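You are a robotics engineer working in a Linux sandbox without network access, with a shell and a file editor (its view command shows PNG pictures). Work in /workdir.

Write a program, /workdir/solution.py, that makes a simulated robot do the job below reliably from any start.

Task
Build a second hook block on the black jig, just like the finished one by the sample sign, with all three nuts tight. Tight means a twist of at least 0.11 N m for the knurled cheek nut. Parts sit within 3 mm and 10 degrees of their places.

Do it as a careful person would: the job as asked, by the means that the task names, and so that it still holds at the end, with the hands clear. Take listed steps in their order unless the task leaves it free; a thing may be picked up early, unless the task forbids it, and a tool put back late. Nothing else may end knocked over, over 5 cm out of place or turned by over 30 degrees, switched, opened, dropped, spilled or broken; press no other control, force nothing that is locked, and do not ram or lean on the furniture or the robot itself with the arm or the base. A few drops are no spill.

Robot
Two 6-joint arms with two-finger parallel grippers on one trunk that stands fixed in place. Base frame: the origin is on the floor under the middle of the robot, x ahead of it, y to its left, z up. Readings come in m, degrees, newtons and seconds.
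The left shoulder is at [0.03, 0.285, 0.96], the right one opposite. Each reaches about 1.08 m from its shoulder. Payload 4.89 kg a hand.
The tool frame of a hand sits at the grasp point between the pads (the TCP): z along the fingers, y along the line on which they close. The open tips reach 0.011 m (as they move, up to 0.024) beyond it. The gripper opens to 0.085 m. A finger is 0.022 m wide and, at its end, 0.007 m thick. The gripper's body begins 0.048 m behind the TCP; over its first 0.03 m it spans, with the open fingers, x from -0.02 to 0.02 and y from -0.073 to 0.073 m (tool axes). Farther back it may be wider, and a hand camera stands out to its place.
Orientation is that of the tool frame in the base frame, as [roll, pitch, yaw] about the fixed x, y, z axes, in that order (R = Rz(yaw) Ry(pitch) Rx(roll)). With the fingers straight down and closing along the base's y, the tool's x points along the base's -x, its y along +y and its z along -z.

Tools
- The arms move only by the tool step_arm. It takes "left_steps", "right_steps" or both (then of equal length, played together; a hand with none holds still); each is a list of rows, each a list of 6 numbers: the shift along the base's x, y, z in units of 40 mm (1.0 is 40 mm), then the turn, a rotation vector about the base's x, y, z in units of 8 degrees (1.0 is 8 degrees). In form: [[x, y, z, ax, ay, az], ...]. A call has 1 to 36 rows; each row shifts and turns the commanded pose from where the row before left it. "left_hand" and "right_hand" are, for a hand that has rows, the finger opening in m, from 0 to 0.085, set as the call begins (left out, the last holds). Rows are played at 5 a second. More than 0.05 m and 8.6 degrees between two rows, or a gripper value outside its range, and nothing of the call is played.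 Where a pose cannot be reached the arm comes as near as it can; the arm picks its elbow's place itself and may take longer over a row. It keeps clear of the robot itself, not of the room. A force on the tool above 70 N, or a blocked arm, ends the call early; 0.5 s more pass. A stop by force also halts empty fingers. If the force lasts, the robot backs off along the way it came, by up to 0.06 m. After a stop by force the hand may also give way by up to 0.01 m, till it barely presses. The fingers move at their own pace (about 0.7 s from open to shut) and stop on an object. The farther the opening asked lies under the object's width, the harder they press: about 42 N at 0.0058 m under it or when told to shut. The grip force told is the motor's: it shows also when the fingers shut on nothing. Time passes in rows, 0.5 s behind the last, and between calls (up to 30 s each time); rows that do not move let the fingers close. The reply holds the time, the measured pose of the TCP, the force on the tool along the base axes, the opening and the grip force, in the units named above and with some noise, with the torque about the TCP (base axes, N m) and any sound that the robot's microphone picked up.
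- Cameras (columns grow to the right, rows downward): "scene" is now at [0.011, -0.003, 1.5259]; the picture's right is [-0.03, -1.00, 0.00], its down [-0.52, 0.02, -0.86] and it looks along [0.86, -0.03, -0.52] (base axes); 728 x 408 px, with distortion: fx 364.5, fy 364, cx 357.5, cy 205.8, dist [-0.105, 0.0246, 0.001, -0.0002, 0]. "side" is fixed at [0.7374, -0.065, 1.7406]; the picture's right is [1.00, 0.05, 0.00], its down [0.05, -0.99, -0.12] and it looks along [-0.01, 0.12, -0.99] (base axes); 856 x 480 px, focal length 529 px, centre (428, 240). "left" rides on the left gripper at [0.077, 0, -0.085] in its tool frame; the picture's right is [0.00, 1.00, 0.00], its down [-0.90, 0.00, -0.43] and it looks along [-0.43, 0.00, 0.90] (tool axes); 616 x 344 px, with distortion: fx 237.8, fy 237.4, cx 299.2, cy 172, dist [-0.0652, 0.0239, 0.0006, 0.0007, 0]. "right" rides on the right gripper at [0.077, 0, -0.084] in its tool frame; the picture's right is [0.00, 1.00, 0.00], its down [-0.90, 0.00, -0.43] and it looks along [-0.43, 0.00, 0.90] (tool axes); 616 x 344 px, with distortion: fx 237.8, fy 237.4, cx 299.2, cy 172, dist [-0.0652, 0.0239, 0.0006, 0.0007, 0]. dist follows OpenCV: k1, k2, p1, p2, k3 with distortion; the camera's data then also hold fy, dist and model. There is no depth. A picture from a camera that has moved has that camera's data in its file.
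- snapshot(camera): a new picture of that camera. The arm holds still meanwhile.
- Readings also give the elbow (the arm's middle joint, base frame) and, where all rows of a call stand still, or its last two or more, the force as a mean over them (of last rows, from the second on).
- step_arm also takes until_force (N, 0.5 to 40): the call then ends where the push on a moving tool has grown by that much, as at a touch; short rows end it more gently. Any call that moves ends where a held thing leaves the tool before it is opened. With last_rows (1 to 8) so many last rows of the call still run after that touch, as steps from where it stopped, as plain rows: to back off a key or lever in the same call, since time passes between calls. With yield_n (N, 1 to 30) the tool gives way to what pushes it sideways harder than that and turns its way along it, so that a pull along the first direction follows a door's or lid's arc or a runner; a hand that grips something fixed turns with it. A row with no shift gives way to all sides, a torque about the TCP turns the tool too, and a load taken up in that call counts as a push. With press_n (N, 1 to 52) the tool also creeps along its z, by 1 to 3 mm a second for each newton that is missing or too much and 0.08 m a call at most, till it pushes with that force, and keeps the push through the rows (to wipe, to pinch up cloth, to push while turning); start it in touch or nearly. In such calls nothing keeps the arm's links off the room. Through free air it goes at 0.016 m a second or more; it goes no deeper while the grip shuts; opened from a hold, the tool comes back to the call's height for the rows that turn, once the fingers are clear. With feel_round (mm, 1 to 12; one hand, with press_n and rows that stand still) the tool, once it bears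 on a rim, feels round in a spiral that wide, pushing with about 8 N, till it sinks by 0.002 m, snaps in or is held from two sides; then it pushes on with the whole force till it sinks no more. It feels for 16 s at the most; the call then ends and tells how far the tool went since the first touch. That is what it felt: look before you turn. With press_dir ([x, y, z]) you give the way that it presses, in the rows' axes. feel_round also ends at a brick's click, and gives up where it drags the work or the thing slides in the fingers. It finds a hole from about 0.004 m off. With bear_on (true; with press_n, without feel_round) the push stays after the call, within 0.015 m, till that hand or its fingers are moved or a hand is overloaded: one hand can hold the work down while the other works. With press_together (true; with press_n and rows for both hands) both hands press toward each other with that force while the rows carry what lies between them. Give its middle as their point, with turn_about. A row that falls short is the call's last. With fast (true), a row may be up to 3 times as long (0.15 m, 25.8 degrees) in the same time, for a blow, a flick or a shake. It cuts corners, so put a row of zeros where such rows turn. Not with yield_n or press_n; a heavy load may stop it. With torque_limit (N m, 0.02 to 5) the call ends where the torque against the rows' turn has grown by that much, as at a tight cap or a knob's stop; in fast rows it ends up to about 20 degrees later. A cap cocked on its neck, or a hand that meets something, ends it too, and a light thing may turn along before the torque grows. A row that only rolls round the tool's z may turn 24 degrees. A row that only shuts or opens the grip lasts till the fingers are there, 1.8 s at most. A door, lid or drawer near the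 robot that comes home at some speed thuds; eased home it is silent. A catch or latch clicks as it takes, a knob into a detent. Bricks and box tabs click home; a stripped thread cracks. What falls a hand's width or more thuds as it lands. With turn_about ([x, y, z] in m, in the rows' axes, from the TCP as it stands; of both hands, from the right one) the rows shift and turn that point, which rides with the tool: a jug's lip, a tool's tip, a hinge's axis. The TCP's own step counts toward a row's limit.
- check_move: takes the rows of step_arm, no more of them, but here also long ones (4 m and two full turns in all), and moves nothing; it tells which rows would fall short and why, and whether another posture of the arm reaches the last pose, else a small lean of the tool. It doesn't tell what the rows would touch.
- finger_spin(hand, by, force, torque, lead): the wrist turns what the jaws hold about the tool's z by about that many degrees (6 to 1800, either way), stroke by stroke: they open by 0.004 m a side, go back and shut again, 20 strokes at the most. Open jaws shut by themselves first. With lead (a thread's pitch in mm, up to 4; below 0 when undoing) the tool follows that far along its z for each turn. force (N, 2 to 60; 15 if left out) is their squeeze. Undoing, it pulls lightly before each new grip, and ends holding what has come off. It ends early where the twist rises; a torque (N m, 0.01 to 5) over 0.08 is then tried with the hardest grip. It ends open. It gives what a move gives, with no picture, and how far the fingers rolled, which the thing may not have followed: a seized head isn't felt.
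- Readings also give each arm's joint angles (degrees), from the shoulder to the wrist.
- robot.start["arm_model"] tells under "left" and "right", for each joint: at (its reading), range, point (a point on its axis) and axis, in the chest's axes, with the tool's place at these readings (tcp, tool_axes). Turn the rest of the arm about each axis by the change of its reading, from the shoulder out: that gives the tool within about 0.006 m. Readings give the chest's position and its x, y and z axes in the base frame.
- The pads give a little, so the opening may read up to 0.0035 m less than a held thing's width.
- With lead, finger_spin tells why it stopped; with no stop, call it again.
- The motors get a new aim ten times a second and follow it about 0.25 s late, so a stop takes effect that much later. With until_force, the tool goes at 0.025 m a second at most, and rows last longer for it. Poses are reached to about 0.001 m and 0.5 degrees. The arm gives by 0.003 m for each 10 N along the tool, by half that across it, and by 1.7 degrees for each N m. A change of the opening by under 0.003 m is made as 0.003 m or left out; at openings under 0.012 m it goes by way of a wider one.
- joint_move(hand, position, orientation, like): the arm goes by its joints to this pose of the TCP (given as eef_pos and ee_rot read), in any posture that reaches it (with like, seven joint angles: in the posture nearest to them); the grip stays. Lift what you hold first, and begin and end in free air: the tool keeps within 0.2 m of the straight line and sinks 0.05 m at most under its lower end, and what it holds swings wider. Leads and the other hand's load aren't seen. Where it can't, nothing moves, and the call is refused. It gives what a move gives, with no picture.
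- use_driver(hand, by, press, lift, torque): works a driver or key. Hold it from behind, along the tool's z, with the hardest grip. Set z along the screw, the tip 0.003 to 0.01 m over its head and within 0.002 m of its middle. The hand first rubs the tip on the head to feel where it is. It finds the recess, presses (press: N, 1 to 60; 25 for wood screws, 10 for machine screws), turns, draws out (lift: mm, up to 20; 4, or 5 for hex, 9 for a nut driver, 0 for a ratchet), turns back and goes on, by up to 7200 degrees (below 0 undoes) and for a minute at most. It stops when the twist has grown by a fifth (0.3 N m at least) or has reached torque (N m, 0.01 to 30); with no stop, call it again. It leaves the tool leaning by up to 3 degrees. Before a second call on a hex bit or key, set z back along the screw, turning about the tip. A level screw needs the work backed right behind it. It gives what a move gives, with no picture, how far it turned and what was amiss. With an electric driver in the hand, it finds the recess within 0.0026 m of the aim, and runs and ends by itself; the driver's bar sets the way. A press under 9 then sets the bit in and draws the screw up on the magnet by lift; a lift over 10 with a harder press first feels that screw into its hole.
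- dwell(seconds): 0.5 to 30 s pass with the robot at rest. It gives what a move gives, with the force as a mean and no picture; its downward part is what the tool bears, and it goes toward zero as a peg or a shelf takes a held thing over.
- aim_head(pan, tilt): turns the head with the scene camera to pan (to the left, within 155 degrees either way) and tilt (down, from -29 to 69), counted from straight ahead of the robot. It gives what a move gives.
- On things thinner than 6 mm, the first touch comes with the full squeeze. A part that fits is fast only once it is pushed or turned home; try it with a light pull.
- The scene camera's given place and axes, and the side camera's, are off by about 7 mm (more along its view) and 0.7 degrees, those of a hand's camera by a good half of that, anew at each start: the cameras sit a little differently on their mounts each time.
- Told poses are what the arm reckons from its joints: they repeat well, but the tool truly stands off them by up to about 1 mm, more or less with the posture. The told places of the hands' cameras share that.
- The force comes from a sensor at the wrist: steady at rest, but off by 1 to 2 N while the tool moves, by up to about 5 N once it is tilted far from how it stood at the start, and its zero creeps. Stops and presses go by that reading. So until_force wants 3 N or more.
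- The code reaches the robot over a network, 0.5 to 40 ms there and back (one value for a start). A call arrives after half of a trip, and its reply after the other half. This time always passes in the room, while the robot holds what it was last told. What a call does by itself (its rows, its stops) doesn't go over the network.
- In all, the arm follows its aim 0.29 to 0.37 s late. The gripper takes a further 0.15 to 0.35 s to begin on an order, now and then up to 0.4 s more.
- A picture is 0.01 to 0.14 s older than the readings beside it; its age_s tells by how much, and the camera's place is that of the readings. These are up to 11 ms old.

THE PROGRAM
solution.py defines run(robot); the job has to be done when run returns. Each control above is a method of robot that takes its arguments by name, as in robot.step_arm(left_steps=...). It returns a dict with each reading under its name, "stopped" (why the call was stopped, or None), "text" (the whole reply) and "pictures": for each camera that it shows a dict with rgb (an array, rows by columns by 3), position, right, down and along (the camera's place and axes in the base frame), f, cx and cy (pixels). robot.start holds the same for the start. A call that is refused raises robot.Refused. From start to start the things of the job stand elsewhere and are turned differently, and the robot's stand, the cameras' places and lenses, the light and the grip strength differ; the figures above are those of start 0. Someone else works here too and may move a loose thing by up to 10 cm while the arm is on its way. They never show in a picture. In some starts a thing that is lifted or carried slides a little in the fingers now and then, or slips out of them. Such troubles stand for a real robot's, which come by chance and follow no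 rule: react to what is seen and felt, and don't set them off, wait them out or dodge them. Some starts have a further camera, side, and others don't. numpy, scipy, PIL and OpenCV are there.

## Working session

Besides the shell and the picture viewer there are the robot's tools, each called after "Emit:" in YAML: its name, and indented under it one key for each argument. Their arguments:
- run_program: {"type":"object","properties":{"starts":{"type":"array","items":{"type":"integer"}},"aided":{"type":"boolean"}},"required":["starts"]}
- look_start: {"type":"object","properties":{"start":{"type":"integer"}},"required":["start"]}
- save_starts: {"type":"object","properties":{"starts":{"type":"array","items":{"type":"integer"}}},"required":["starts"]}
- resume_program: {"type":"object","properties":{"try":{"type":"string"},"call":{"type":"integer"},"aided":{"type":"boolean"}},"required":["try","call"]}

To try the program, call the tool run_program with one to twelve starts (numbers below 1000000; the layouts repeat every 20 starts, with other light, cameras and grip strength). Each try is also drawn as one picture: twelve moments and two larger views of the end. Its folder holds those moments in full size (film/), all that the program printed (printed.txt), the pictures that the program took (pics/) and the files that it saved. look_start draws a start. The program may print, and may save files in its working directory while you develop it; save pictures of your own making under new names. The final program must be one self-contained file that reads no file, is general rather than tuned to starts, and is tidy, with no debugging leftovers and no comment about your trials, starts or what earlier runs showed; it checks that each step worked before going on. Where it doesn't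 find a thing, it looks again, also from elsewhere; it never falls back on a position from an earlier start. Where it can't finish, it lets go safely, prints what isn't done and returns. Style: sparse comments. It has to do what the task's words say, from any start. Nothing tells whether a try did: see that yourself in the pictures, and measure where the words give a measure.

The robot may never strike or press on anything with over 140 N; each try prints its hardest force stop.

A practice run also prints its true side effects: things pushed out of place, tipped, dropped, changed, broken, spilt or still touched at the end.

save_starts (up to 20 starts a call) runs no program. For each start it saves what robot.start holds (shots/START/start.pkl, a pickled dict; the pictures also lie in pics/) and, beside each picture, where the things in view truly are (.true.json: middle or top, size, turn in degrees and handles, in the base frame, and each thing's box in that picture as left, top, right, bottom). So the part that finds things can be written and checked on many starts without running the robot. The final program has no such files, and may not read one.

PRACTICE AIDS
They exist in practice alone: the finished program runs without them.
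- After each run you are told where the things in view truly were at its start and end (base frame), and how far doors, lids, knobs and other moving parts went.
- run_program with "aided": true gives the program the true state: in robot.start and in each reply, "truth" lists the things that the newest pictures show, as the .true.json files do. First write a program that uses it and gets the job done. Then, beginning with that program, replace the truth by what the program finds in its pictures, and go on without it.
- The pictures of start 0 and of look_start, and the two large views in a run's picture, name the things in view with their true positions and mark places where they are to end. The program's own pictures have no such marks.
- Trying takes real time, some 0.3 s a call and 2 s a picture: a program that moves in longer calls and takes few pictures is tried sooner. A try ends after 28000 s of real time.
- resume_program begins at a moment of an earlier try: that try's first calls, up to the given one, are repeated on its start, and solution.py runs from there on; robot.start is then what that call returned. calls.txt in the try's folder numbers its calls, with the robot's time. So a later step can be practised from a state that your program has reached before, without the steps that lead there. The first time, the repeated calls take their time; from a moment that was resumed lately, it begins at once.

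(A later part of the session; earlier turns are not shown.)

```bash
cd /workdir; cat dev/p4_arm.py
```

```text
# ---------------------------------------------------------------- moving

ARM_FOOT, WRIST_ASIDE, WRIST_LINK, HAND_LENGTH = np.array([60.0, 420.0, 960.0]), 134.0, 100.0, 242.0
MAX_STRETCH, MAX_ROLL = 809.0, 168.0
STILL = np.zeros(6)
FINE = np.array([40, 40, 40, 16, 16, 16])


def tool_axes(yaw, lean=0.0):
    """Fingers down, the camera on the side of yaw; lean tips the fingers away from that side."""
    upright = np.column_stack([heading(yaw), heading(yaw - 90), -UP])
    return upright @ Rotation.from_euler("y", -lean, degrees=True).as_matrix()


def finger_drop(width, lean):
    """How far the lowest corner of the finger tips is under the TCP."""
    return finger_reach(width) * np.cos(np.radians(lean)) + 12 * abs(np.sin(np.radians(lean)))


def overhang(lean):
    """How far the TCP of a leaning hand stands beside the point that it grips."""
    return 0.4 * (lean - np.clip(lean, -20, 20))


def corner_offset(lean):
    """How far the TCP of a leaning hand stands beside the lowest edge of its nearly shut fingers."""
    return finger_reach(0) * np.sin(np.radians(lean)) - 11 * np.cos(np.radians(lean)) * np.sign(lean)


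def row(shift, before, after):
    turn = Rotation.from_matrix(after @ before.T).as_rotvec(degrees=True)
    return np.r_[shift / 40, turn / 8]


class Arm:
    def __init__(self, rig, name):
        self.rig, self.name = rig, name
        self.side = 1 if name == "left" else -1
        self.foot = ARM_FOOT * (1, self.side, 1)
        self.mount = np.zeros(6)
        self.bench = None  # the bench's height as this arm sees or feels it
        self.sightings = None  # views of the bare jig, and its pose in each

    def reading(self, what):
        return np.array(self.rig.state[f"{self.name}_{what}"], float)

    @property
    def tcp(self):
        return 1000 * self.reading("eef_pos")

    @property
    def axes(self):
        return Rotation.from_euler("xyz", self.reading("ee_rot"), degrees=True).as_matrix()

    @property
    def width(self):
        return 1000 * float(self.reading("width"))

    @property
    def yaw(self):
        return self.unwound(bearing(self.axes[:, 1]) + 90, self.tcp)

    @property
    def lean(self):
        return np.degrees(np.arcsin(-self.axes[2, 0]))

    @property
    def lowest(self):
        return self.tcp[2] - finger_drop(self.width, self.lean)

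    def swing(self, point):
        """The bearing of the arm's plane with its wrist at point."""
        offset = point[:3] - self.foot
        return bearing(offset) + self.side * np.degrees(np.arcsin(WRIST_ASIDE / np.hypot(*offset[:2])))

    def unwound(self, yaw, point):
        middle = self.swing(point) + 180
        return middle + wrap(yaw - middle)

    def posture(self, tcp, yaw, lean=0.0):
        """How far the arm is stretched and its last joint rolled at a pose."""
        axes = tool_axes(yaw, lean)
        wrist = tcp - HAND_LENGTH * axes[:, 2]
        left = heading(self.swing(wrist) + 90)
        link = np.cross(axes[:, 2], left)
        link /= np.linalg.norm(link)
        stretch = np.linalg.norm(wrist - self.foot + self.side * WRIST_ASIDE * left - WRIST_LINK * link)
        return stretch, abs(bearing(-link @ axes))

    def reaches(self, tcp, yaw, lean=0.0, spare=0.0):
        stretch, roll = self.posture(tcp, yaw, lean)
        return stretch < MAX_STRETCH - spare and roll < MAX_ROLL

    def drawn_in(self, tcp, yaw, lean=0.0):
        """The pose's place, moved toward the arm's foot till it is in reach."""
        inward = -heading(bearing(tcp - self.foot))
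        while self.posture(tcp, yaw, lean)[0] > MAX_STRETCH - 8:
            tcp = tcp + 2 * inward
        return tcp

    def play(self, rows, opening=None, **options):
        """Plays rows; tells whether a touch or twist that the options ask for ended them."""
        if opening is not None:
            options[f"{self.name}_hand"] = float(np.clip(opening, 0, 85)) / 1000
        for first in range(0, len(rows), 36):
            steps = [[float(value) for value in step] for step in rows[first:first + 36]]
            stopped = self.rig.call("step_arm", **{f"{self.name}_steps": steps}, **options)["stopped"]
            if stopped and ("left the tool" in stopped or not {"until_force", "torque_limit"} & set(options)):
                raise Trouble(stopped)
            if stopped:
                return True
        return False

    def move(self, tcp, yaw=None, lean=None, stride=40.0, **options):
        """Goes to a pose and rests there; the way is straight unless a turn would leave the arm's reach."""
        first = np.r_[self.tcp, self.yaw, self.lean]
        last = np.r_[tcp, self.unwound(self.yaw if yaw is None else yaw, tcp), self.lean if lean is None else lean]
        way, turn = np.linalg.norm((last - first)[:3]), np.linalg.norm((last - first)[3:])
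        detour = 0.075 * turn * max(abs(first[4]), abs(last[4]))
        poses = np.linspace(first, last, int(max((way + detour) / stride, turn / 7.5)) + 2)
        for pose in poses[1:-1] if turn > 15 else ():
            pose[:3] = self.drawn_in(pose[:3], *pose[3:])
        axes = [self.axes] + [tool_axes(*pose[3:]) for pose in poses[1:]]
        rows = list(map(row, np.diff(poses[:, :3], axis=0), axes, axes[1:]))
        if self.play(rows + [STILL] * 2, **options):
            raise Trouble("something is in the hand's way")
        if np.linalg.norm(tcp - self.tcp) > 6:
            raise Trouble("the arm fell short")

    def home_in(self, tcp, yaw, lean):
        """Ends a move with the whole steps of 1 mm and half a degree that the arm can make."""
        for _ in range(3):
            error = row(tcp - self.tcp, self.axes, tool_axes(yaw, lean)) * FINE
            steps = np.round(error) * (abs(error) > (0.6, 0.6, 1.0, 0.7, 0.7, 0.7))
            if not steps.any():
                return
            self.play([steps / FINE, STILL, STILL])

    def sink(self, depth, force=4.0, stride=2.0):
        """Goes down by depth; tells whether it met something on the way."""
        count = int(depth / stride) + 1
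        return self.play([[0, 0, -depth / count / 40, 0, 0, 0]] * count, until_force=force)

    def orbit(self, angle, radius, **options):
        """Screws the hand along an upright radius behind the TCP; tells whether a twist ended that."""
        count = int(abs(angle) / (23 if abs(self.lean) < 2 else 8)) + 1
        yaws = self.yaw + angle * np.arange(count + 1) / count
        rows = [np.r_[(radius * (heading(end) - heading(start)) + PITCH * (end - start) / 360 * UP) / 40,
                      0, 0, (end - start) / 8] for start, end in zip(yaws, yaws[1:])]
        return self.play(rows + [STILL] * 2, **options)

    def jaws(self, opening):
        self.play([STILL] * 2, opening)

    def holds(self, kind):
        return abs(self.width - kind.width) < 2.5 and self.reading("grip_force") > 5

    def twist(self, centre, count=1):
        """The torque about the upright through centre with the arm at rest, as a mean of so many readings."""
        readings = []
        for index in range(count):
            if index:
                self.play([STILL])
            lever = (self.tcp - centre) / 1000
            readings.append((self.reading("wrist_torque") + np.cross(lever, self.reading("wrist_force")))[2])
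        return np.mean(readings)

    def look(self):
        view = View(self.rig.call("snapshot", camera=self.name)["pictures"][self.name], self.mount)
        view.mask_gripper(self.tcp, self.axes, self.width)
        return view


class Rig:
    def __init__(self, robot):
        self.robot, self.state = robot, dict(robot.start)
        self.left, self.right = Arm(self, "left"), Arm(self, "right")
        self.arms = self.left, self.right

    def call(self, control, **arguments):
        reply = getattr(self.robot, control)(**arguments)
        self.state.update(reply)
        return reply
```

```bash
cd /workdir; sed -n 326,358p dev/p6_job.py; cat dev/p1_head.py dev/p2_shapes.py dev/p5_plan.py; cat dev/rec.py dev/cfg.py dev/build.sh
```

```text
        return False

    # ------------------------------------------------------------ carrying

    def pick(self, thing, grasp):
        arm, yaw, lean = grasp
        kind, free = thing.kind, freedom(thing.kind)
        thing.pose[2] = arm.bench + thing.raised
        lift = self.safe_height - thing.pose[2]
        middle = point_on(thing.pose, BOWL / 2 if kind is HOOK else 0)
        height = gripping(kind, thing.pose, yaw, lean)[2] + lift
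        view = self.look_down(arm, middle, height, yaw, lean, kind.width + 2 * FINGER_PLAY,
                              70 if kind.is_round else 60)
        rough = matches(view, kind.shape, thing.pose, 14, around(thing.pose[3], 0 if kind.is_round else 8, 2), 0.7)[0]
        found = fit([view], kind.shape, rough.pose, free)
        dbg('found', kind.name, rough.support, found.pose, found.support, 'eye', (view.eye - found.pose[:3]) @ arm.axes)
        if found.support < 0.38 or not view.shows(kind, found.pose):
            raise Trouble(f"the {kind.name} is not where it was seen")
        yaw += wrap(found.pose[3] - thing.pose[3])
        pose = thing.pose = found.pose

        tcp = gripping(kind, pose, yaw, lean)
        tcp[2] = max(tcp[2], arm.bench + finger_drop(kind.width, lean) + 0.3)
        arm.move(tcp + lift * UP, yaw, lean)
        self.blocked.append((pose, yaw))
        arm.move(tcp + 4 * UP, yaw, lean, stride=5, until_force=5)
        arm.home_in(tcp + 4 * UP, yaw, lean)
        close = fit([arm.look()], kind.shape, pose, free)
        dbg('close', (close.pose - pose)[:3] @ arm.axes, close.support)
        if close.support < 0.33 or apart(close.pose, pose) > 4:
            self.blocked.pop()
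            raise Trouble(f"the {kind.name} has been moved")
        touched = arm.sink(16, 3, 1)
"""Builds a hook block on the jig: sheaves, spacers, hook, front cheek and three nuts.

Lengths are in mm and angles in degrees. A thing's pose is [x, y, z of its underside, yaw].
"""
from collections import namedtuple
from itertools import product

import cv2
import numpy as np
from scipy.optimize import least_squares
from scipy.spatial.transform import Rotation

UP = np.array([0.0, 0.0, 1.0])


class Trouble(Exception):
    """A step that did not work."""


def heading(angle):
    return np.array([np.cos(np.radians(angle)), np.sin(np.radians(angle)), 0.0])


def bearing(vector):
    return np.degrees(np.arctan2(vector[1], vector[0]))


def wrap(angle):
    return (angle + 180.0) % 360.0 - 180.0


def turned(angle):
    return np.column_stack([heading(angle), heading(angle + 90), UP])


def apart(a, b):
    return np.hypot(a[0] - b[0], a[1] - b[1])


def point_on(pose, along, across=0.0, up=0.0):
    return pose[:3] + turned(pose[3]) @ (along, across, up)


def placed(points, pose):
    return points[:, :3] @ turned(pose[3]).T + pose[:3]


# ---------------------------------------------------------------- shapes

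# A row of lines is an edge point, its direction (the solid lies to its left) and the depth
# of the wall under it. A row of drums is an upright cylinder: x, y, radius, foot, top.
Shape = namedtuple("Shape", "lines drums")

HOOK_PIN, MIDDLE_PIN, WIDE_PIN = 52.0, -2.0, -48.0
PINS = (HOOK_PIN, MIDDLE_PIN, WIDE_PIN)
JIG_HEIGHT = 16.0  # from the bench to the back cheek's face, where the jig's pose is taken
PIN_TIP, STACK, PLATE, REST_HEIGHT = 36.0, 24.0, 2.0, 9.0
BOWL = 36.0  # from the hook's eye to the middle of its bowl
NUT_HEIGHT, PITCH = 10.0, 0.8


def arc(x, y, z, radius, start=0.0, end=360.0, wall=0.0, gap=1.5):
    count = max(8, int(np.radians(abs(end - start)) * radius / gap))
    a = np.radians(start + (np.arange(count) + 0.5) / count * (end - start))
    way, one = np.sign(end - start), np.ones(count)
    return np.column_stack([x + radius * np.cos(a), y + radius * np.sin(a), z * one,
                            -way * np.sin(a), way * np.cos(a), 0 * one, wall * one])


def line(start, end, wall=0.0, gap=2.5):
    start, run = np.array(start, float), np.subtract(end, start)
    count = max(3, int(np.linalg.norm(run) / gap))
    points = start + (np.arange(count)[:, None] + 0.5) / count * run
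    return np.column_stack([points, np.tile([*(run / np.linalg.norm(run)), wall], (count, 1))])


def shape(lines, drums=()):
    return Shape(np.vstack(lines), np.array(drums, float).reshape(-1, 5))


def joined(*shapes):
    return shape([s.lines for s in shapes], np.vstack([s.drums for s in shapes]))


def shifted(model, along, up):
    return shape([model.lines + (along, 0, up, 0, 0, 0, 0)], model.drums + (along, 0, 0, up, up))


def cheek_lines(z):
    lines = [arc(WIDE_PIN, 0, z, 18.9, 88, 272), arc(HOOK_PIN, 0, z, 14.9, -88, 88),
             line((-47, -18.9, z), (52, -14.9, z)), line((52, 14.9, z), (-47, 18.9, z))]
    return lines + [arc(x, y, z, 2.0) for x in (-25, 19, 32) for y in (-9, 9)]


def sheave(radius):
    return shape([arc(0, 0, 24, 4.4, gap=1), arc(0, 0, 24, 7.8), arc(0, 0, 15.3, radius)],
                 [(0, 0, 8, 15.3, 24), (0, 0, radius, 8.7, 15.3)])


SPACER_SHAPE = shape([arc(0, 0, 8, 4.4, gap=1), arc(0, 0, 8, 7.7, wall=7.5)], [(0, 0, 7.7, 0, 8)])
NUT_SHAPE = shape([arc(0, 0, 10, 2.7, gap=0.6), arc(0, 0, 10, 9.5, wall=9)], [(0, 0, 9.5, 0, 10)])
BOWL_SHAPE = shape([arc(BOWL, 0, 8, 14.9, -160, 88, 8), line((37, 10.3, 8), (42.9, 4, 8), 8, 1.5),
                    arc(BOWL, 0, 8, 7.9, 30, -175, 8)])
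HOOK_SHAPE = shape([arc(0, 0, 8, 4.4, gap=1), arc(0, 0, 8, 9, 30, 330, 8), BOWL_SHAPE.lines,
                    line((9, -4, 8), (21, -4, 8), 8, 1.5), line((23, 4, 8), (9, 4, 8), 8, 1.5)])
CHEEK_SHAPE = shape(cheek_lines(PLATE) + [arc(x, 0, PLATE, 2.8) for x in PINS])
SAMPLE_SHAPE = shape(cheek_lines(28) + [arc(x, 0, 38, 9.5) for x in PINS])
THREADS = shape([np.zeros((0, 7))], [(x, 0, 2.5, STACK + PLATE, PIN_TIP - 0.6) for x in PINS])
BACK_CHEEK = joined(shape(cheek_lines(0), [(x, 0, 4, 0, 21) for x in PINS]), THREADS)
CLOSED_BLOCK = joined(shape(cheek_lines(STACK + PLATE)), THREADS)
PEGS = ((-71, 0), (71, 0), (-48, 22.7), (-48, -22.7), (44, 19.1), (44, -19.1))
BASE = shape([arc(x, y, 1.8, 2.8) for x, y in PEGS]
             + [line((-76, -32, -3), (76, -32, -3), 13), line((80, -28, -3), (80, 28, -3), 13),
                line((76, 32, -3), (-76, 32, -3), 13), line((-80, 28, -3), (-80, -28, -3), 13)])
JIG = joined(BASE, BACK_CHEEK)

# width: where the fingers take it. grip: the finger tips' height over its underside.
# blocks: the room it takes (middle along its axis, half length, half width, radius added, height).
# face: points of its own colour. tint: bounds on log(red / green) and log(blue / green) there.
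Kind = namedtuple("Kind", "name shape is_round width grip blocks face tint")

TEAL = Kind("teal sheave", sheave(25), True, 50, 2.5, [(0, 0, 0, 25, 16), (0, 0, 0, 8, 24)],
            arc(0, 0, 15.3, 19), ((-4, -0.5), (-0.1, 0.5)))
CREAM = Kind("cream sheave", sheave(15), True, 30, 2.5, [(0, 0, 0, 15, 16), (0, 0, 0, 8, 24)],
             arc(0, 0, 15.3, 12), ((-0.1, -0.5), (0.28, 0.05)))
SPACER = Kind("spacer", SPACER_SHAPE, True, 16, 1.0, [(0, 0, 0, 8, 8)],
              arc(0, 0, 8, 6), ((-0.15, -0.33), (0.2, 0.2)))
HOOK = Kind("hook", HOOK_SHAPE, False, 18, 1.0, [(12, 12, 0, 9, 8), (BOWL, 0, 0, 15, 8)],
            arc(BOWL, 0, 8, 11.4, -160, 40), ((0.4, -1), (4, 0.6)))
CHEEK = Kind("front cheek", CHEEK_SHAPE, False, 35, -4.5, [(0, 49, 0, 19, PLATE)],
             line((-40, 0, PLATE), (40, 0, PLATE)), ((-0.05, 0.02), (0.8, 1)))
NUT = Kind("nut", NUT_SHAPE, True, 20, 1.0, [(0, 0, 0, 10, 10)],
           arc(0, 0, 10, 6.2), ((-0.05, -1.6), (0.45, -0.25)))
SAMPLE = Kind("sample", SAMPLE_SHAPE, False, 35, 0,
              [(0, 49, 0, 19, 40), (MIDDLE_PIN, 0, 0, 25, 18), (HOOK_PIN + BOWL, 0, 0, 15, 18)],
              line((-35, 0, 28), (-15, 0, 28)), CHEEK.tint)
PARTS = CHEEK, TEAL, HOOK, CREAM, SPACER, NUT

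JIG_BLOCKS = [(0, 80, 32, 0, -2)] + [(x, 0, 0, 4, PIN_TIP) for x in PINS]
REST_BLOCKS = [(-40, 5, 22, 0, 0), (46, 5, 22, 0, 0), (3, 43, 5, 0, 0)]

# The build: what goes where along the jig, and at which height over the back cheek.
Seat = namedtuple("Seat", "name kind along height")
SEATS = [Seat("cream sheave", CREAM, WIDE_PIN, 0), Seat("teal sheave", TEAL, MIDDLE_PIN, 0),
         Seat("lower spacer", SPACER, HOOK_PIN, 0), Seat("hook", HOOK, HOOK_PIN, 8),
         Seat("upper spacer", SPACER, HOOK_PIN, 16), Seat("front cheek", CHEEK, 0, STACK),
         Seat("middle nut", NUT, MIDDLE_PIN, STACK + PLATE),
         Seat("wide end nut", NUT, WIDE_PIN, STACK + PLATE),
         Seat("hook end nut", NUT, HOOK_PIN, STACK + PLATE)]
HOOK_SEAT, CHEEK_SEAT, NUT_SEATS = SEATS[3], SEATS[5], SEATS[6:]
# ---------------------------------------------------------------- planning

Grasp = namedtuple("Grasp", "arm yaw lean")
Plan = namedtuple("Plan", "cost grasp goal")
Stroke = namedtuple("Stroke", "arm lean first last")
FINGER_PLAY = 7.0  # a side, while the fingers go down round a part
LEANS = (0, 8, -8, 16, -16, 24, -24, 32, -32, 40, -40)


def placed_blocks(blocks, pose):
    return [[*point_on(pose, along)[:2], pose[3], length, width, radius, pose[2] + top]
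            for along, length, width, radius, top in blocks]


def gaps(points, blocks):
    """The distance from each point to the nearest of the placed blocks."""
    x, y, yaw, length, width, radius, top = np.array(blocks).T
    local = (points[:, :1] - x + 1j * (points[:, 1:2] - y)) * np.exp(-1j * np.radians(yaw))
    aside = np.hypot(np.maximum(abs(local.real) - length, 0), np.maximum(abs(local.imag) - width, 0))
    return np.maximum(aside - radius, points[:, 2:3] - top).min(1)


def room_at(pose, blocks):
    return gaps(np.array([[pose[0], pose[1], 0.0]]), blocks)[0]


def hand_points(tcp, yaw, lean, opening):
    """Points on the outside of the fingers, the gripper's body and the camera."""
    half, tip = opening / 2, finger_reach(opening)
    finger = [(half, 0), (half + 7.5, 0), (half + 10, 15), (half + 14, 30), (half + 24, 38),
              (min(half + 38, 70), 52), (73, tip + 48), (35, tip + 48), (0, tip + 48)]
    points = [(x * (1 + back / 90), s * y, tip - back)
              for y, back in finger for s in (-1, 1) for x in (-11, -4, 4, 11)]
    points += [(x, y, z) for x, z in ((-42, -80), (55, -70), (80, -68), (105, -78))
               for y in (-28, -14, 0, 14, 28)]
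    return tcp + np.array(points) @ tool_axes(yaw, lean).T


def gripping(kind, pose, yaw, lean):
    """Where the TCP is when the fingers have the part between their tips."""
    tips = point_on(pose, -3 if kind is CHEEK else 0, up=kind.grip)
    return tips + finger_drop(kind.width, lean) * UP + overhang(lean) * heading(yaw)


def pose_cost(arm, kind, pose, yaw, lean, blocks, safe_height):
    """How awkward it is to hold a part at pose and to lift it from there; inf if it can't be done."""
    tcp = gripping(kind, pose, yaw, lean)
    stretch, roll = arm.posture(tcp + (safe_height - pose[2]) * UP, yaw, lean)
    if stretch > MAX_STRETCH or roll > MAX_ROLL:
        return np.inf
    room = gaps(hand_points(tcp, yaw, lean, kind.width + 2 * FINGER_PLAY), blocks).min()
    if room < 0.5:
        return np.inf
    crossing = max(0, -arm.side * pose[1] - 100)
    return roll / 40 + max(0, stretch - 770) / 6 + 2 * max(0, 7 - room) + crossing / 20


def hand_yaws(kind, pose):
    if kind.is_round:
        return np.arange(0.0, 360.0, 15.0)
    offsets = (0, -20, 20) if kind is HOOK else (0,)
    return [pose[3] + flip + offset for flip in (0, 180) for offset in offsets]


def best_transfer(arms, thing, goals, any_turn, blocks, safe_height):
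    """The least awkward way to take the thing to one of the goals, or None."""
    kind, pose, best = thing.kind, thing.pose, Plan(np.inf, None, None)
    for lean in LEANS:
        for arm in arms if abs(lean) < best.cost else ():
            picks = sorted((pose_cost(arm, kind, pose, yaw, lean, blocks, safe_height) + thing.penalty(yaw), yaw)
                           for yaw in hand_yaws(kind, pose))
            for (cost, yaw), goal in product(picks[:8], goals):
                for turn in np.arange(-180.0, 180.0, 15.0) if any_turn else [goal[3] - pose[3]]:
                    end = np.r_[goal[:3], pose[3] + turn]
                    total = cost + abs(lean) + abs(arm.unwound(yaw + turn, end) - arm.unwound(yaw, pose)) / 50
                    if total < best.cost:
                        total += pose_cost(arm, kind, end, yaw + turn, lean, blocks, safe_height)
                    if total < best.cost:
                        best = Plan(total, Grasp(arm, yaw, lean), end)
    return best if best.grasp else None


def best_stroke(arms, pose, blocks, safe_height):
    """The arm, lean and range of yaw with which a nut at pose is turned best, or None."""
    strokes = []
    for arm, lean in product(arms, range(0, 41, 5)):
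        yaws = around(arm.swing(pose) + 180, 160, 4)
        costs = np.array([pose_cost(arm, NUT, pose, yaw, lean, blocks, safe_height) for yaw in yaws])
        for run in np.split(np.arange(len(yaws)), np.flatnonzero(np.isinf(costs))):
            run = run[np.isfinite(costs[run])]
            if len(run) > 12:
                strokes.append((lean + 600 / len(run) + costs[run].mean() / 4,
                                Stroke(arm, lean, yaws[run[-1]], yaws[run[0]])))
    return min(strokes, key=lambda stroke: stroke[0])[1] if strokes else None



# ---- development recorder
import pickle as _pickle, traceback as _tb, os as _os, time as _time
class _Rec:
    def __init__(s, robot):
        s._r = robot; s.start = robot.start; s.Refused = robot.Refused; s.log = [('start', {}, s._slim(robot.start))]
    def _slim(s, o):
        o = dict(o)
        if o.get('pictures'):
            o['pictures'] = {c: {k: (cv2.imencode('.png', v)[1] if k == 'rgb' else v) for k, v in p.items()} for c, p in o['pictures'].items()}
        return o
    def __getattr__(s, name):
        f = getattr(s._r, name)
        def g(**k):
            o = f(**k); s.log.append((name, k, s._slim(o))); _N[0] = len(s.log) - 1; return o
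        return g
_N = [0]
def dbg(*a):
    print(f'[{_N[0]}]', *[np.round(np.float64(x), 2).tolist() if isinstance(x, (np.ndarray, np.floating, float)) else x for x in a], file=open('dbg.txt', 'a'))
_run = run
def run(robot):
    r = _Rec(robot); t = _time.process_time()
    try:
        _run(r)
    except Exception:
        print(_tb.format_exc())
    _pickle.dump(r.log, open('log.pkl', 'wb')); print('cpu', round(_time.process_time() - t, 1))
SPIN = True
#!/bin/bash
cd /workdir/dev; cat p1_head.py p2_shapes.py p3_vision.py p4_arm.py "$@" rec.py > ../solution.py
```

```bash
cd /workdir; cat dev/p3_vision.py; cat dev/presses.py dev/calls.py dev/off.py; ls; ls tries 2>/dev/null | tail -30
```

```text
# ---------------------------------------------------------------- seeing

OPPONENT = np.array([[0.58, 0.58, 0.58], [1.1, -1.1, 0.0], [0.6, 0.6, -1.2]], np.float32)
Fit = namedtuple("Fit", "pose support")


def finger_reach(width):
    """How far the finger tips stand beyond the TCP."""
    return np.interp(width, (16, 28, 34, 50, 70, 85), (24.3, 23.9, 23.4, 21.1, 16.4, 11.0))


def sample(image, pixels, how=cv2.INTER_LINEAR):
    pixels = np.asarray(pixels, np.float32)
    return cv2.remap(image, pixels[..., 0], pixels[..., 1], how)


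class View:
    """A picture, with its camera's place corrected by mount (shift and turn in camera axes)."""

    def __init__(self, picture, mount=np.zeros(6)):
        self.rgb = picture["rgb"].astype(np.float32)
        self.contrast = cv2.GaussianBlur(self.rgb, (0, 0), 0.6) @ OPPONENT.T
        self.focal = np.array([picture["f"], picture.get("fy", picture["f"])])
        self.centre = np.array([picture["cx"], picture["cy"]])
        self.lens = picture.get("dist", np.zeros(5))
        axes = np.column_stack([picture["right"], picture["down"], picture["along"]])
        self.told = 1000 * np.array(picture["position"]), Rotation.from_matrix(axes).as_matrix()
        self.clear = np.zeros(self.rgb.shape[:2], np.float32)
        self.clear[3:-3, 3:-3] = 1
        self.remount(mount)

    def remount(self, mount):
        place, axes = self.told
        self.eye = place + axes @ mount[:3]
        self.axes = axes @ Rotation.from_rotvec(np.radians(mount[3:])).as_matrix()

    def project(self, points):
        local = (points - self.eye) @ self.axes
        flat = np.clip(local[..., :2] / np.maximum(local[..., 2:], 1.0), -3, 3)
        x, y = flat[..., 0], flat[..., 1]
        k1, k2, p1, p2, k3 = self.lens
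        r = x * x + y * y
        skew = np.stack([2 * p1 * x * y + p2 * (r + 2 * x * x),
                         2 * p2 * x * y + p1 * (r + 2 * y * y)], -1)
        return (flat * (1 + r * (k1 + r * (k2 + r * k3)))[..., None] + skew) * self.focal + self.centre

    def mask_gripper(self, tcp, axes, width):
        tip, half = finger_reach(width), width / 2
        pad = [(11, half, tip), (11, half + 8, tip), (11, half, tip - 40), (11, half + 15, tip - 36)]
        links = [(14, half, tip - 36), (19, half + 22, tip - 36), (20, 78, -48), (20, 0, -52)]
        for side in (-1, 1):
            for corners in (pad, links):
                self.mask(tcp + [(s * x, side * y, z) for x, y, z in corners for s in (-1, 1)] @ axes.T)

    def mask(self, points):
        hull = cv2.convexHull(np.round(self.project(points)).astype(np.int32))
        cv2.fillConvexPoly(self.clear, hull, 0)
        cv2.polylines(self.clear, [hull], True, 0, 3)

    def sees(self, points):
        return sample(self.clear, self.project(points)[None])[0] > 0.99

    def shows(self, kind, pose):
        """Whether the picture has the kind's colour where its face would be."""
        points = placed(kind.face, pose)
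        points = points[self.sees(points)]
        if not len(points):
            return False
        red, green, blue = np.log(np.median(sample(self.rgb, self.project(points)[None])[0], 0) + 8)
        tint = np.array([red - green, blue - green])
        return bool((tint > kind.tint[0]).all() and (tint < kind.tint[1]).all())

    def ahead(self, height):
        """The middle of the part of a level at that height which the camera sees best."""
        return np.r_[self.eye[:2] + 50 * heading(bearing(self.axes[:, 2]))[:2], height]


def visible_edges(view, model, pose, screens=()):
    """Points, directions and weights of the model's edges in sight, in its own axes."""
    eye = (view.eye - pose[:3]) @ turned(pose[3])
    lines = [model.lines]
    for x, y, radius, foot, top in model.drums:
        if top - foot > radius:
            aside = radius * heading(bearing((x - eye[0], y - eye[1])) + 90)
            lines += [line((x, y, foot + 1) + s * aside, (x, y, top - 0.5) + s * aside, gap=1.2)
                      for s in (-1, 1)]
    lines = np.vstack(lines)
    sight = eye - lines[:, :3]
    facing = sight[:, 0] * lines[:, 4] - sight[:, 1] * lines[:, 3] > 0.15 * sight[:, 2]
    feet = lines[facing & (lines[:, 6] > 0)]
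    points = np.vstack([lines[:, :3], feet[:, :3] - feet[:, 6:] * UP])
    ways = np.vstack([lines[:, 3:6], feet[:, 3:6]])
    weights = np.r_[np.ones(len(lines)), np.full(len(feet), 0.4)]

    seen = view.sees(placed(points, pose))
    slope = (eye - points)[:, :2] / (eye - points)[:, 2:]
    for x, y, radius, foot, top in [*model.drums, *screens]:
        offset = points[:, :2] - (x, y)
        rise = -(offset * slope).sum(1) / np.maximum((slope ** 2).sum(1), 1e-9)
        rise = np.minimum(np.maximum(rise, np.maximum(foot - points[:, 2], 0)), top - points[:, 2])
        miss = np.linalg.norm(offset + slope * rise[:, None], axis=1)
        seen &= (points[:, 2] > top - 0.3) | (miss > radius - 0.3)
    return points[seen], ways[seen], weights[seen]


def find_edges(view, model, pose, reach, screens=()):
    """Looks up to reach pixels across each edge of the model for the edge in the picture."""
    points, ways, weights = visible_edges(view, model, pose, screens)
    if not len(points):
        return points, np.zeros((0, 2)), np.zeros((0, 2)), weights, weights
    pixels = view.project(placed(points, pose))
    along = view.project(placed(points + 0.1 * ways, pose)) - pixels
    across = along[:, ::-1] * (-1, 1) / np.maximum(np.linalg.norm(along, axis=1), 1e-9)[:, None]
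    steps = np.arange(-reach - 1, reach + 1.01, 0.25)
    profile = sample(view.contrast, pixels[:, None] + steps[:, None] * across[:, None], cv2.INTER_CUBIC)
    change = np.linalg.norm(profile[:, 5:] - profile[:, :-5], axis=2)
    steps = (steps[5:] + steps[:-5])[1:-1] / 2
    before, at, after = change[:, :-2], change[:, 1:-1], change[:, 2:]
    merit = at * ((at >= before) & (at > after)) * np.exp(-0.5 * (steps / reach) ** 2)
    best = np.arange(len(points)), merit.argmax(1)
    bend = np.minimum(before[best] - 2 * at[best] + after[best], -1e-6)
    shift = steps[best[1]] + np.clip(0.125 * (before[best] - after[best]) / bend, -0.25, 0.25)
    strength = (merit[best] > 0) * at[best] ** 2 / (at[best] ** 2 + 12.0 ** 2)
    return points, pixels + shift[:, None] * across, across, weights, strength


def misfit(view, pose, edges):
    points, pixels, across = edges[:3]
    return ((view.project(placed(points, pose)) - pixels) * across).sum(1)


def weighted_misfit(views, pose, edges):
    return np.concatenate([misfit(view, pose, e) * e[3] * e[4] for view, e in zip(views, edges)])


def fit(views, model, pose, free=(0, 1), reaches=(3, 2, 1.25), screens=()):
    """Moves the model onto the pictures' edges; support is the share of its edges found."""
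    pose, free = np.array(pose, float), list(free)
    for reach in reaches:
        edges = [find_edges(view, model, pose, reach, screens) for view in views]
        if sum(len(e[0]) for e in edges) < 15:
            return Fit(pose, 0.0)
        spread = np.eye(4)[free]
        step = least_squares(
            lambda d: np.r_[weighted_misfit(views, pose + d @ spread, edges), 0.02 * d],
            np.zeros(len(free)), loss="cauchy", f_scale=0.25 * reach, max_nfev=15).x
        pose = pose + step @ spread
    found = sum((e[3] * e[4] * (abs(misfit(view, pose, e)) < 0.8)).sum() for view, e in zip(views, edges))
    return Fit(pose, found / sum(e[3].sum() for e in edges))


def fit_mount(views, poses, height=None):
    """The camera's error on its mount and the jig's pose, from views that show the jig at poses."""
    slack = np.array([8, 8, 8, 0.8, 0.8, 0.8])

    def split(guess):
        return guess[:6], np.r_[guess[6:8], guess[8] if height is None else height, guess[9]]

    def errors(guess):
        mount, pose = split(guess)
        for view in views:
            view.remount(mount)
        return np.r_[weighted_misfit(views, pose, edges), mount / slack]

    for view in views:
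        view.remount(np.zeros(6))
    edges = [find_edges(view, JIG, pose, 1.5) for view, pose in zip(views, poses)]
    guess = least_squares(errors, np.r_[np.zeros(6), np.median(poses, axis=0)], loss="soft_l1", max_nfev=15).x
    for _ in range(2):
        guess = least_squares(errors, guess, loss="cauchy", f_scale=0.3, max_nfev=15).x
        errors(guess)
        edges = [find_edges(view, JIG, split(guess)[1], 1.25) for view in views]
    return split(guess)


def matches(view, model, centre, span, yaws=(0.0,), pitch=1.0, count=1):
    """The best places for the model's level edges within span of centre, with their scores."""
    size = int(np.hypot(*model.lines[:, :2].T).max() / pitch) + 2
    cells = int(span / pitch)
    ticks = np.arange(-cells - size, cells + size + 1) * pitch
    grid = np.stack([*np.meshgrid(ticks, ticks), np.zeros((len(ticks),) * 2)], -1) + centre[:3]
    scores = np.zeros((len(yaws), 2 * cells + 1, 2 * cells + 1), np.float32)
    for height in np.unique(model.lines[:, 2]):
        pixels = view.project(grid + height * UP)
        flat = sample(view.contrast, pixels)
        dx, dy = (cv2.Sobel(flat, -1, *order) / 8 for order in ((1, 0), (0, 1)))
        level = sample(view.clear, pixels) / ((dx * dx + dy * dy).sum(2) + 7.0 ** 2)
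        field = np.dstack([(dx * dx - dy * dy).sum(2) * level, 2 * (dx * dy).sum(2) * level])
        lines = model.lines[model.lines[:, 2] == height]
        for score, yaw in zip(scores, yaws):
            spots = np.round(lines[:, :3] @ turned(yaw).T / pitch).astype(int) + size
            double = 2 * np.radians(bearing(lines[:, 3:5].T) + yaw + 90)
            stamp = np.zeros((2 * size + 1, 2 * size + 1, 2), np.float32)
            np.add.at(stamp, (spots[:, 1], spots[:, 0]), np.column_stack([np.cos(double), np.sin(double)]))
            score += cv2.matchTemplate(field, stamp, cv2.TM_CCORR) / len(model.lines)
    best, which = scores.max(0), scores.argmax(0)
    found = []
    for _ in range(count):
        row, column = np.unravel_index(best.argmax(), best.shape)
        found.append(Fit(np.r_[grid[row + size, column + size], yaws[which[row, column]]], best[row, column]))
        cv2.circle(best, (int(column), int(row)), int(max(12, 0.4 * size * pitch) / pitch), -1, -1)
    return found


def around(yaw, turn, step=1.0):
    return yaw + np.arange(-turn, turn + step / 2, step)


def best_of(fits):
    return max(fits, key=lambda found: found.support)


def search(views, kind, height):
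    """Everything in the views that looks like the kind lying at that height, the likeliest first."""
    size = np.hypot(*kind.shape.lines[:, :2].T).max()
    pitch = np.interp(size, (15, 70), (1, 2))
    yaws = (0.0,) if kind.is_round else np.arange(0, 360, 360 / round(1.3 * size))
    rough = [match for view in views
             for match in matches(view, kind.shape, view.ahead(height), 190, yaws, pitch, 8 if kind.is_round else 3)]
    tried, found = [], []
    for pose, score in sorted(rough, key=lambda match: -match.support):
        if score < 0.45 or any(apart(pose, other) < 4 for other in tried):
            continue
        tried.append(pose)
        whole = [view for view in views if view.sees(placed(kind.shape.lines, pose)).mean() > 0.85]
        nearest = sorted(whole, key=lambda view: apart(view.eye, pose))[:3]
        if any(view.shows(kind, pose) for view in nearest):
            fits = sorted((fit([view], kind.shape, pose, freedom(kind)) for view in nearest),
                          key=lambda each: -each.support)[:2]
            found.append(Fit(fits[0].pose, np.mean([each.support for each in fits])))
    return sorted(found, key=lambda each: -each.support)


def freedom(kind):
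    return (0, 1) if kind.is_round else (0, 1, 3)


import sys,re,glob,json
import numpy as np
for d in sorted(glob.glob('/workdir/runs/'+sys.argv[1])):
    print(d[-7:]); seq=[]; head=''; st=[]; cnt={}
    def flush():
        global seq
        if seq:
            cnt[head]=cnt.get(head,0)+1
            if cnt[head]<=int(sys.argv[2]): print('  ',head,'gap',gap,' '.join(f'{t*10:.0f}' for t,_,_ in seq),'| F',round(max(np.hypot(*f[:2]) for _,f,_ in seq)),'d',round(max(np.hypot(*p[:2]) for _,_,p in seq),1), st[-1:] )
            st.clear()
        seq=[]
    for l in open(d+'/dbg.txt'):
        if m:=re.search(r'=== stroke (\w+).* nut (\w+) (\d+)',l): flush(); head=f'{m[1][:4]} {m[2][0]}{m[3]}'; tot=0
        elif m:=re.search(r'nut top (\S+)',l): flush(); gap=m[1]
        elif m:=re.search(r'\] stroke (\S+) (\S+) (\w+) (\S+) \S+ (\S+)',l): tot-=float(m[2]); st.append(f'{tot:.0f} {m[3][0]} {m[4]} g{m[5]}')
        elif m:=re.search(r'press (\S+) (\[.*?\]) (\[.*?\])',l): seq.append((float(m[1]),json.loads(m[2]),json.loads(m[3])))
    flush()
import sys; sys.path.insert(0,'/workdir/dev')
from off import *
log=load(sys.argv[1])
for i in range(int(sys.argv[2]),int(sys.argv[3])+1):
    n,k,o=log[i]
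    if n!='step_arm': print(i,n); continue
    a='left' if 'left_steps' in k else 'right'; rows=np.array(k[a+'_steps'])
    print(i,len(rows),(rows.sum(0)*[40,40,40,8,8,8]).round(1),{x[-7:]:(b if not isinstance(b,list) else '') for x,b in k.items() if 'steps' not in x},np.round(np.array(o[a+'_eef_pos'])*1000,1),round(o[a+'_width']*1000,1),o[a+'_grip_force'],o[a+'_wrist_force'],o[a+'_wrist_torque'][2],(o['stopped'] or '')[:50])
import sys; sys.path.insert(0,'/workdir/dev')
from lg import *
exec(''.join(open('/workdir/dev/'+f).read() for f in ['p1_head.py','p2_shapes.py','p3_vision.py','p4_arm.py']))
np.set_printoptions(precision=2,suppress=True,linewidth=170)
def state(log,i):
    s={}
    for n,k,o in log[:i+1]: s.update(o)
    return s
def view(log,i,mount=np.zeros(6),cam=None):
    P=pics(log[i][2]); c=cam or list(P)[0]; v=View(P[c],np.array(mount,float)); s=state(log,i); v.cam=c
    if c in('left','right'):
        v.tcp=1000*np.array(s[c+'_eef_pos']); v.R=Rotation.from_euler('xyz',s[c+'_ee_rot'],degrees=True).as_matrix(); v.w=1000*s[c+'_width']
        v.mask_gripper(v.tcp,v.R,v.w)
    return v
def overlay(v,model,pose,half=40,sc=7,screens=(),tag='',marks=True):
    pose=np.array(pose,float)
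    e=find_edges(v,model,pose,1.25,screens); px=v.project(e[0]@turned(pose[3]).T+pose[:3])
    c=np.round(v.project(pose[:3]+model.lines[:,:3].mean(0)@turned(pose[3]).T)).astype(int) if len(model.lines) else px.mean(0).astype(int)
    hx,hy=half if hasattr(half,'__len__') else (half,half)
    M=np.float32([[sc,0,-sc*(c[0]-hx)],[0,sc,-sc*(c[1]-hy)]])
    im=v.rgb*(0.6+0.4*v.clear[...,None]); im=cv2.warpAffine(im,M,(int(2*hx*sc),int(2*hy*sc)),flags=cv2.INTER_CUBIC)
    im=np.clip(im,0,255).astype(np.uint8)[:,:,::-1].copy()
    if marks:
      for p,q,s in zip(px,e[1],e[4]):
        a=((p-c+(hx,hy))*sc).round().astype(int); b=((q-c+(hx,hy))*sc).round().astype(int)
        cv2.circle(im,tuple(map(int,a)),1,(0,255,0),-1)
        if s>0.3 and sc>3: cv2.line(im,tuple(map(int,a)),tuple(map(int,b)),(255,255,0),1)
    cv2.putText(im,str(tag),(4,14),0,0.5,(0,255,255),1)
    return im
import re, json, os
def runinfo(d):
    f=d+'/dbg.txt' if os.path.exists(d+'/dbg.txt') else d+'/printed.txt'
    L=open(f).read().split('\n'); M={}
    for l in L:
        m=re.search(r'mount (\w+) (\[.*?\]) (\[.*?\])',l)
        if m: M[m[1]]=(np.array(json.loads(m[2])),np.array(json.loads(m[3])))
    return L,M
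def mview(log,i,M):
    c=list(log[i][2]['pictures'])[0]
    v=view(log,i,M[c][0]); v.bench=M[c][1][2]-16; return v
def flat(v,pose,half,res,dz=0):
    hx,hy=half if hasattr(half,'__len__') else (half,half)
    U,V=np.meshgrid(np.arange(-hx,hx,res)+res/2,-(np.arange(-hy,hy,res)+res/2))
    P=np.stack([U,V,U*0+dz],-1)@turned(pose[3]).T+pose[:3]
    return sample(v.rgb,v.project(P),cv2.INTER_CUBIC)
dev
pics
runs
shots
solution.py
start0
view
```

```bash
cd /workdir; sed -n 280,306p dev/p6_job.py; ls runs | tail -14; python3 dev/presses.py '019*' 3; cat dev/lg.py
```

```text
        spots = [point_on(self.jig, along + shift, across + shift / 2)
                 for along, across in ((280, -120), (280, 0), (95, 0), (95, -120),
                                       (-95, -120), (-95, 0), (-280, 0), (-280, -120))]
        views, yaw = [], self.jig[3] - 90 + turn
        for spot in sorted(spots, key=lambda spot: self.nearest_arm(spot) is not self.active):
            views.append(self.look_down(self.nearest_arm(spot), spot, self.jig[2] + height, yaw, 0, 85, 27))
        self.loose, self.stale = [], False
        samples = search(views, SAMPLE, self.bench)
        if samples and samples[0].support > 0.55:
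            self.sample = samples[0].pose
        if self.sample is None:
            self.stale = True
            raise Trouble("the sample was not found")
        for kind in filter(self.wanted, PARTS):
            heights = (REST_HEIGHT, 0) if kind is CHEEK else (0,)
            found = [each for up in heights for each in search(views, kind, self.bench + up)]
            for pose, support in sorted(found, key=lambda each: -each.support):
                if support < (0.6 if kind.is_round else 0.55) or len(self.things(kind)) == self.wanted(kind):
                    break
                if room_at(pose, self.blocks()) > 3 or kind is CHEEK and apart(pose, self.jig) > 40:
                    dbg('seen', kind.name, pose, support)
                    self.note(kind, pose)

    def note(self, kind, pose):
        thing = Thing(kind, pose)
        thing.raised = REST_HEIGHT if pose[2] > self.bench + REST_HEIGHT / 2 else 0
        thing.blocked = [yaw for place, yaw in self.blocked if apart(place, pose) < 10]
017_start44
018_start42
019_start60
019_start61
019_start64
019_start66
019_start68
019_start74
019_start75
019_start76
019_start77
019_start79
019_start80
019_start81
start60
   midd r0 gap 0.69 2 4 6 7 6 8 8 9 8 12 14 14 14 15 13 11 -4 4 | F 16 d 5.2 ['2160 T -0.99 g31.9']
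   midd r0 gap 0.69 4 6 5 1 5 8 9 9 11 12 13 13 13 14 31 | F 16 d 5.0 []
   midd r0 gap 0.55 4 5 7 7 6 7 1 6 9 10 10 11 12 12 13 -4 | F 15 d 4.7 []
   wide r5 gap 0.53 2 0 5 11 1 0 -0 12 15 15 15 16 18 16 18 11 17 19 14 | F 3 d 10.0 ['2157 T -1.3 g32.1']
   wide r5 gap 0.43 2 6 6 4 5 6 12 13 9 -0 3 8 4 | F 7 d 9.3 []
   wide r5 gap 0.73 5 6 8 7 10 2 13 16 3 | F 10 d 8.1 []
start61
   midd r20 gap 1.46 4 5 8 6 8 9 11 10 8 14 14 12 | F 12 d 4.9 ['1535 F 0.77 g31.5']
   midd r20 gap 1.36 3 5 2 -1 2 | F 7 d 4.1 []
   midd r20 gap 1.25 1 3 3 4 4 7 7 8 11 6 8 11 | F 11 d 3.8 []
start64
   midd l0 gap 0.85 10 12 13 14 17 19 23 | F 11 d 4.5 ['2164 T -0.8 g33.3']
   wide l0 gap 0.63 5 9 11 1 0 1 1 1 3 2 1 1 -1 1 -0 -0 -1 -0 2 12 20 20 | F 12 d 2.5 ['2165 T -0.79 g33.3']
   hook r0 gap 0.54 8 9 13 10 17 22 | F 9 d 4.6 ['1920 T -0.39 g33.7']
   midd l0 gap 0.45 12 12 14 18 20 21 | F 9 d 4.7 []
   wide l0 gap 0.43 4 15 19 15 13 2 | F 6 d 2.9 []
   wide l0 gap 0.37 5 -2 | F 4 d 2.0 []
start66
   midd r0 gap 0.51 3 -3 -2 13 14 13 15 15 15 17 19 20 | F 7 d 3.3 ['2167 T 0.2 g38.2']
   midd r0 gap 0.49 9 13 15 16 8 21 | F 10 d 4.2 []
   wide l0 gap 0.67 5 9 15 14 16 21 | F 6 d 2.5 ['2160 T -0.5 g37.5']
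   hook r0 gap -0.23 7 8 9 15 20 | F 4 d 3.1 ['2184 T -1.4 g38.0']
   midd r0 gap 0.31 9 14 17 19 23 | F 7 d 4.1 []
   wide l0 gap 0.67 13 18 18 14 14 21 | F 7 d 2.2 []
start68
   midd r0 gap 0.61 2 6 11 10 13 14 16 17 22 | F 14 d 4.8 ['2290 T -0.21 g21.6']
   midd r0 gap 0.49 8 11 11 1 10 18 21 | F 10 d 4.5 []
   wide l0 gap 0.35 -1 7 11 13 10 17 12 22 | F 6 d 2.4 ['2291 T 0.01 g21.9']
   wide l0 gap 0.27 18 13 13 14 16 18 17 16 16 19 19 17 18 | F 16 d 4.4 []
   wide l0 gap 0.27 10 14 9 9 18 21 | F 5 d 2.1 []
start74
   midd l0 gap 0.64 6 -1 13 12 12 14 15 20 24 | F 11 d 5.0 ['2162 T -0.7 g22.0']
   midd l0 gap 0.39 8 13 14 19 19 22 | F 7 d 3.5 []
   midd l0 gap 0.49 9 12 14 16 19 18 20 | F 10 d 4.9 []
   wide l0 gap 0.47 -2 9 -2 13 10 16 22 | F 9 d 4.9 ['2170 T -0.8 g21.6']
   hook l0 gap -0.39 6 12 12 13 15 18 21 | F 7 d 3.9 ['2179 T -1.0 g22.1']
   hook l0 gap -0.36 9 13 16 19 21 | F 7 d 4.7 []
start75
   midd l0 gap 0.11 -2 -2 11 13 13 15 5 | F 10 d 4.1 ['2284 T -0.3 g24.2']
   midd l0 gap 0.03 9 9 12 12 14 21 | F 9 d 4.5 []
   wide l0 gap 0.03 2 10 12 10 12 19 20 | F 9 d 4.6 ['2290 T -1.01 g24.7']
   hook l0 gap 0.05 6 9 5 7 -2 18 18 21 | F 8 d 4.7 ['1921 F 1.12 g24.8']
   midd l0 gap -0.07 10 15 13 12 15 19 9 | F 8 d 4.7 []
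   wide l0 gap -0.09 7 14 10 11 14 6 | F 8 d 3.5 []
   wide l0 gap 0.01 1 11 14 12 -2 3 4 | F 5 d 3.3 []
start76
start77
   midd l0 gap 0.98 9 11 1 | F 8 d 0.7 ['2173 T -0.9 g23.8']
   midd l0 gap 0.8 3 9 0 | F 5 d 3.1 []
   midd l0 gap 0.86 6 13 10 15 14 14 5 17 | F 12 d 4.6 []
   wide l0 gap 0.4 4 9 10 2 11 -8 20 20 25 | F 11 d 4.7 ['2293 T -1.31 g23.0']
   hook l0 gap 0.6 2 10 10 12 15 15 21 | F 10 d 3.7 ['1945 T -1.0 g22.9']
   wide l0 gap 0.56 1 14 17 16 -1 18 18 18 20 -2 23 | F 6 d 3.7 []
   wide l0 gap 0.36 4 13 16 5 11 15 21 | F 8 d 4.8 []
start79
   midd l0 gap 0.68 8 8 12 12 13 12 20 25 | F 13 d 5.2 ['2283 T -1.3 g31.0']
   wide l0 gap 0.44 -2 10 12 11 14 20 | F 10 d 4.8 ['2285 T -1.91 g30.9']
   hook l0 gap 0.46 4 10 12 15 17 21 | F 10 d 4.6 ['1919 T -0.9 g30.6']
   midd l0 gap 0.44 7 11 14 17 20 | F 9 d 3.9 []
   wide l0 gap 0.56 2 12 13 18 20 20 | F 10 d 4.7 []
start80
   midd r0 gap 0.67 11 16 6 | F 8 d 0.8 ['2163 T -0.7 g27.6']
   midd r0 gap 0.57 -2 14 13 13 14 13 17 21 | F 11 d 4.0 []
   wide r5 gap 0.39 10 14 14 17 19 23 | F 12 d 8.2 ['2159 T -0.3 g27.9']
   hook r0 gap -0.33 6 12 12 12 15 18 19 20 | F 8 d 3.8 ['2189 T -1.2 g28.3']
   midd r0 gap 0.65 7 13 15 13 15 18 23 | F 13 d 5.5 []
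   wide r5 gap 0.43 5 14 14 17 21 | F 13 d 7.9 []
start81
   midd r20 gap 0.49 10 -4 -2 | F 9 d 4.0 ['2163 T -2.0 g35.6']
   midd r20 gap 0.58 7 4 18 | F 8 d 3.3 []
   midd r20 gap 0.29 5 12 2 11 0 6 4 -2 -3 | F 10 d 7.0 []
import sys, pickle, cv2, numpy as np, glob
def load(run):
    d = run if '/' in str(run) else glob.glob(f'/workdir/runs/{int(run):03d}_*')[0]
    log = pickle.load(open(d + '/log.pkl', 'rb'))
    return log
def pics(o):
    return {c: {**p, 'rgb': cv2.imdecode(p['rgb'], 1)} for c, p in (o.get('pictures') or {}).items()}
def tile(ims, cols, out='/workdir/view/m.png'):
    ims = list(ims)
    while len(ims) % cols: ims.append(ims[0]*0)
    cv2.imwrite(out, np.vstack([np.hstack(ims[i:i+cols]) for i in range(0, len(ims), cols)]))
if __name__ == '__main__':
    # run scale cols crop calls...
    a = sys.argv; log = load(a[1]); sc = float(a[2]); crop = None if a[4] == '-' else [int(x) for x in a[4].split(',')]
    idx = []
    for t in a[5:]:
        if ':' in t: lo, hi = map(int, t.split(':')); idx += [i for i in range(lo, min(hi+1, len(log))) if log[i][0] == 'snapshot']
        else: idx.append(int(t))
    ims = []
    for i in idx:
        im = list(pics(log[i][2]).values())[0]['rgb'][:, :, ::-1]
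        if im.shape[0] != 344: im = cv2.resize(im, (616, 344))
        if crop: im = im[crop[1]:crop[3], crop[0]:crop[2]]
        im = cv2.resize(np.ascontiguousarray(im), None, fx=sc, fy=sc, interpolation=cv2.INTER_CUBIC)
        cv2.putText(im, str(i), (4, 14), 0, 0.5, (0, 255, 0), 1); ims.append(im)
    tile(ims, int(a[3]))
```

```bash
cd /workdir; ls dev/old dev/old/*; grep -n "finger_spin" -r dev --include=*.py | cut -c1-220; ls runs | tr '\n' ' '; ls runs/019_start64; cat runs/019_start64/printed.txt
```

```text
dev/old/p1_head.py
dev/old/p2_shapes.py
dev/old/p3_vision.py
dev/old/p4_arm.py
dev/old/p5_plan.py
dev/old/p6_job.py

dev/old:
p1_head.py
p2_shapes.py
p3_vision.py
p4_arm.py
p5_plan.py
p6_job.py
v15
v16

dev/old/v15:
p1_head.py
p2_shapes.py
p3_vision.py
p4_arm.py
p5_plan.py
p6_job.py

dev/old/v16:
p1_head.py
p2_shapes.py
p3_vision.py
p4_arm.py
p5_plan.py
p6_job.py
dev/ex3.py:61:    o = rig.call('finger_spin', hand='right', by=360, lead=0.8); print(o['text'][:300], '...', o['text'][-300:]); st('spun'); arm.look()
dev/ex3.py:63:        o = rig.call('finger_spin', hand='right', by=1800, lead=0.8, torque=0.15); print({k:v for k,v in o.items() if k not in robot.start}); st('spun'); arm.look()
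dev/ex4.py:16:    r=rig.call('finger_spin', hand='right', by=90, lead=0.8, torque=0.3, force=60); show('spin'); dbg(r['text'][-300:]); nut()
dev/ex4.py:17:    r=rig.call('finger_spin', hand='right', by=90, lead=0.8, torque=0.14, force=60); show('spin'); dbg(r['text'][-300:]); nut()
dev/old/p6_job.py:254:                reply = self.rig.call('finger_spin', hand=arm.name, by=1800, lead=PITCH, torque=TIGHT)
002_start2 003_start2 004_start2 005_start2 006_start2 007_start2 008_start2 009_start2 010_start2 011_start13 011_start18 011_start3 011_start30 011_start4 011_start5 011_start7 011_start9 012_start3 013_start3 014_start3 015_start20 015_start21 015_start26 015_start28 015_start31 015_start32 016_start40 016_start41 016_start42 016_start43 016_start44 016_start47 016_start53 016_start58 017_start44 018_start42 019_start60 019_start61 019_start64 019_start66 019_start68 019_start74 019_start75 019_start76 019_start77 019_start79 019_start80 019_start81 calls.txt
dbg.txt
film
film.png
log.pkl
pics
printed.txt
solution.py
middle nut 0.229
wide end nut 0.202
hook end nut 0.219
middle nut 0.212
[496] stopped in row 3 (left hand): the held thing left the tool; the comman
[513] stopped in row 3 (left hand): the held thing left the tool; the comman
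[550] stopped in row 1 (left hand): the held thing left the tool; the comman
[578] stopped in row 1 (left hand): the held thing left the tool; the comman
wide end nut 0.21
The hook block is built and its three nuts are tight.
cpu 51.3
```

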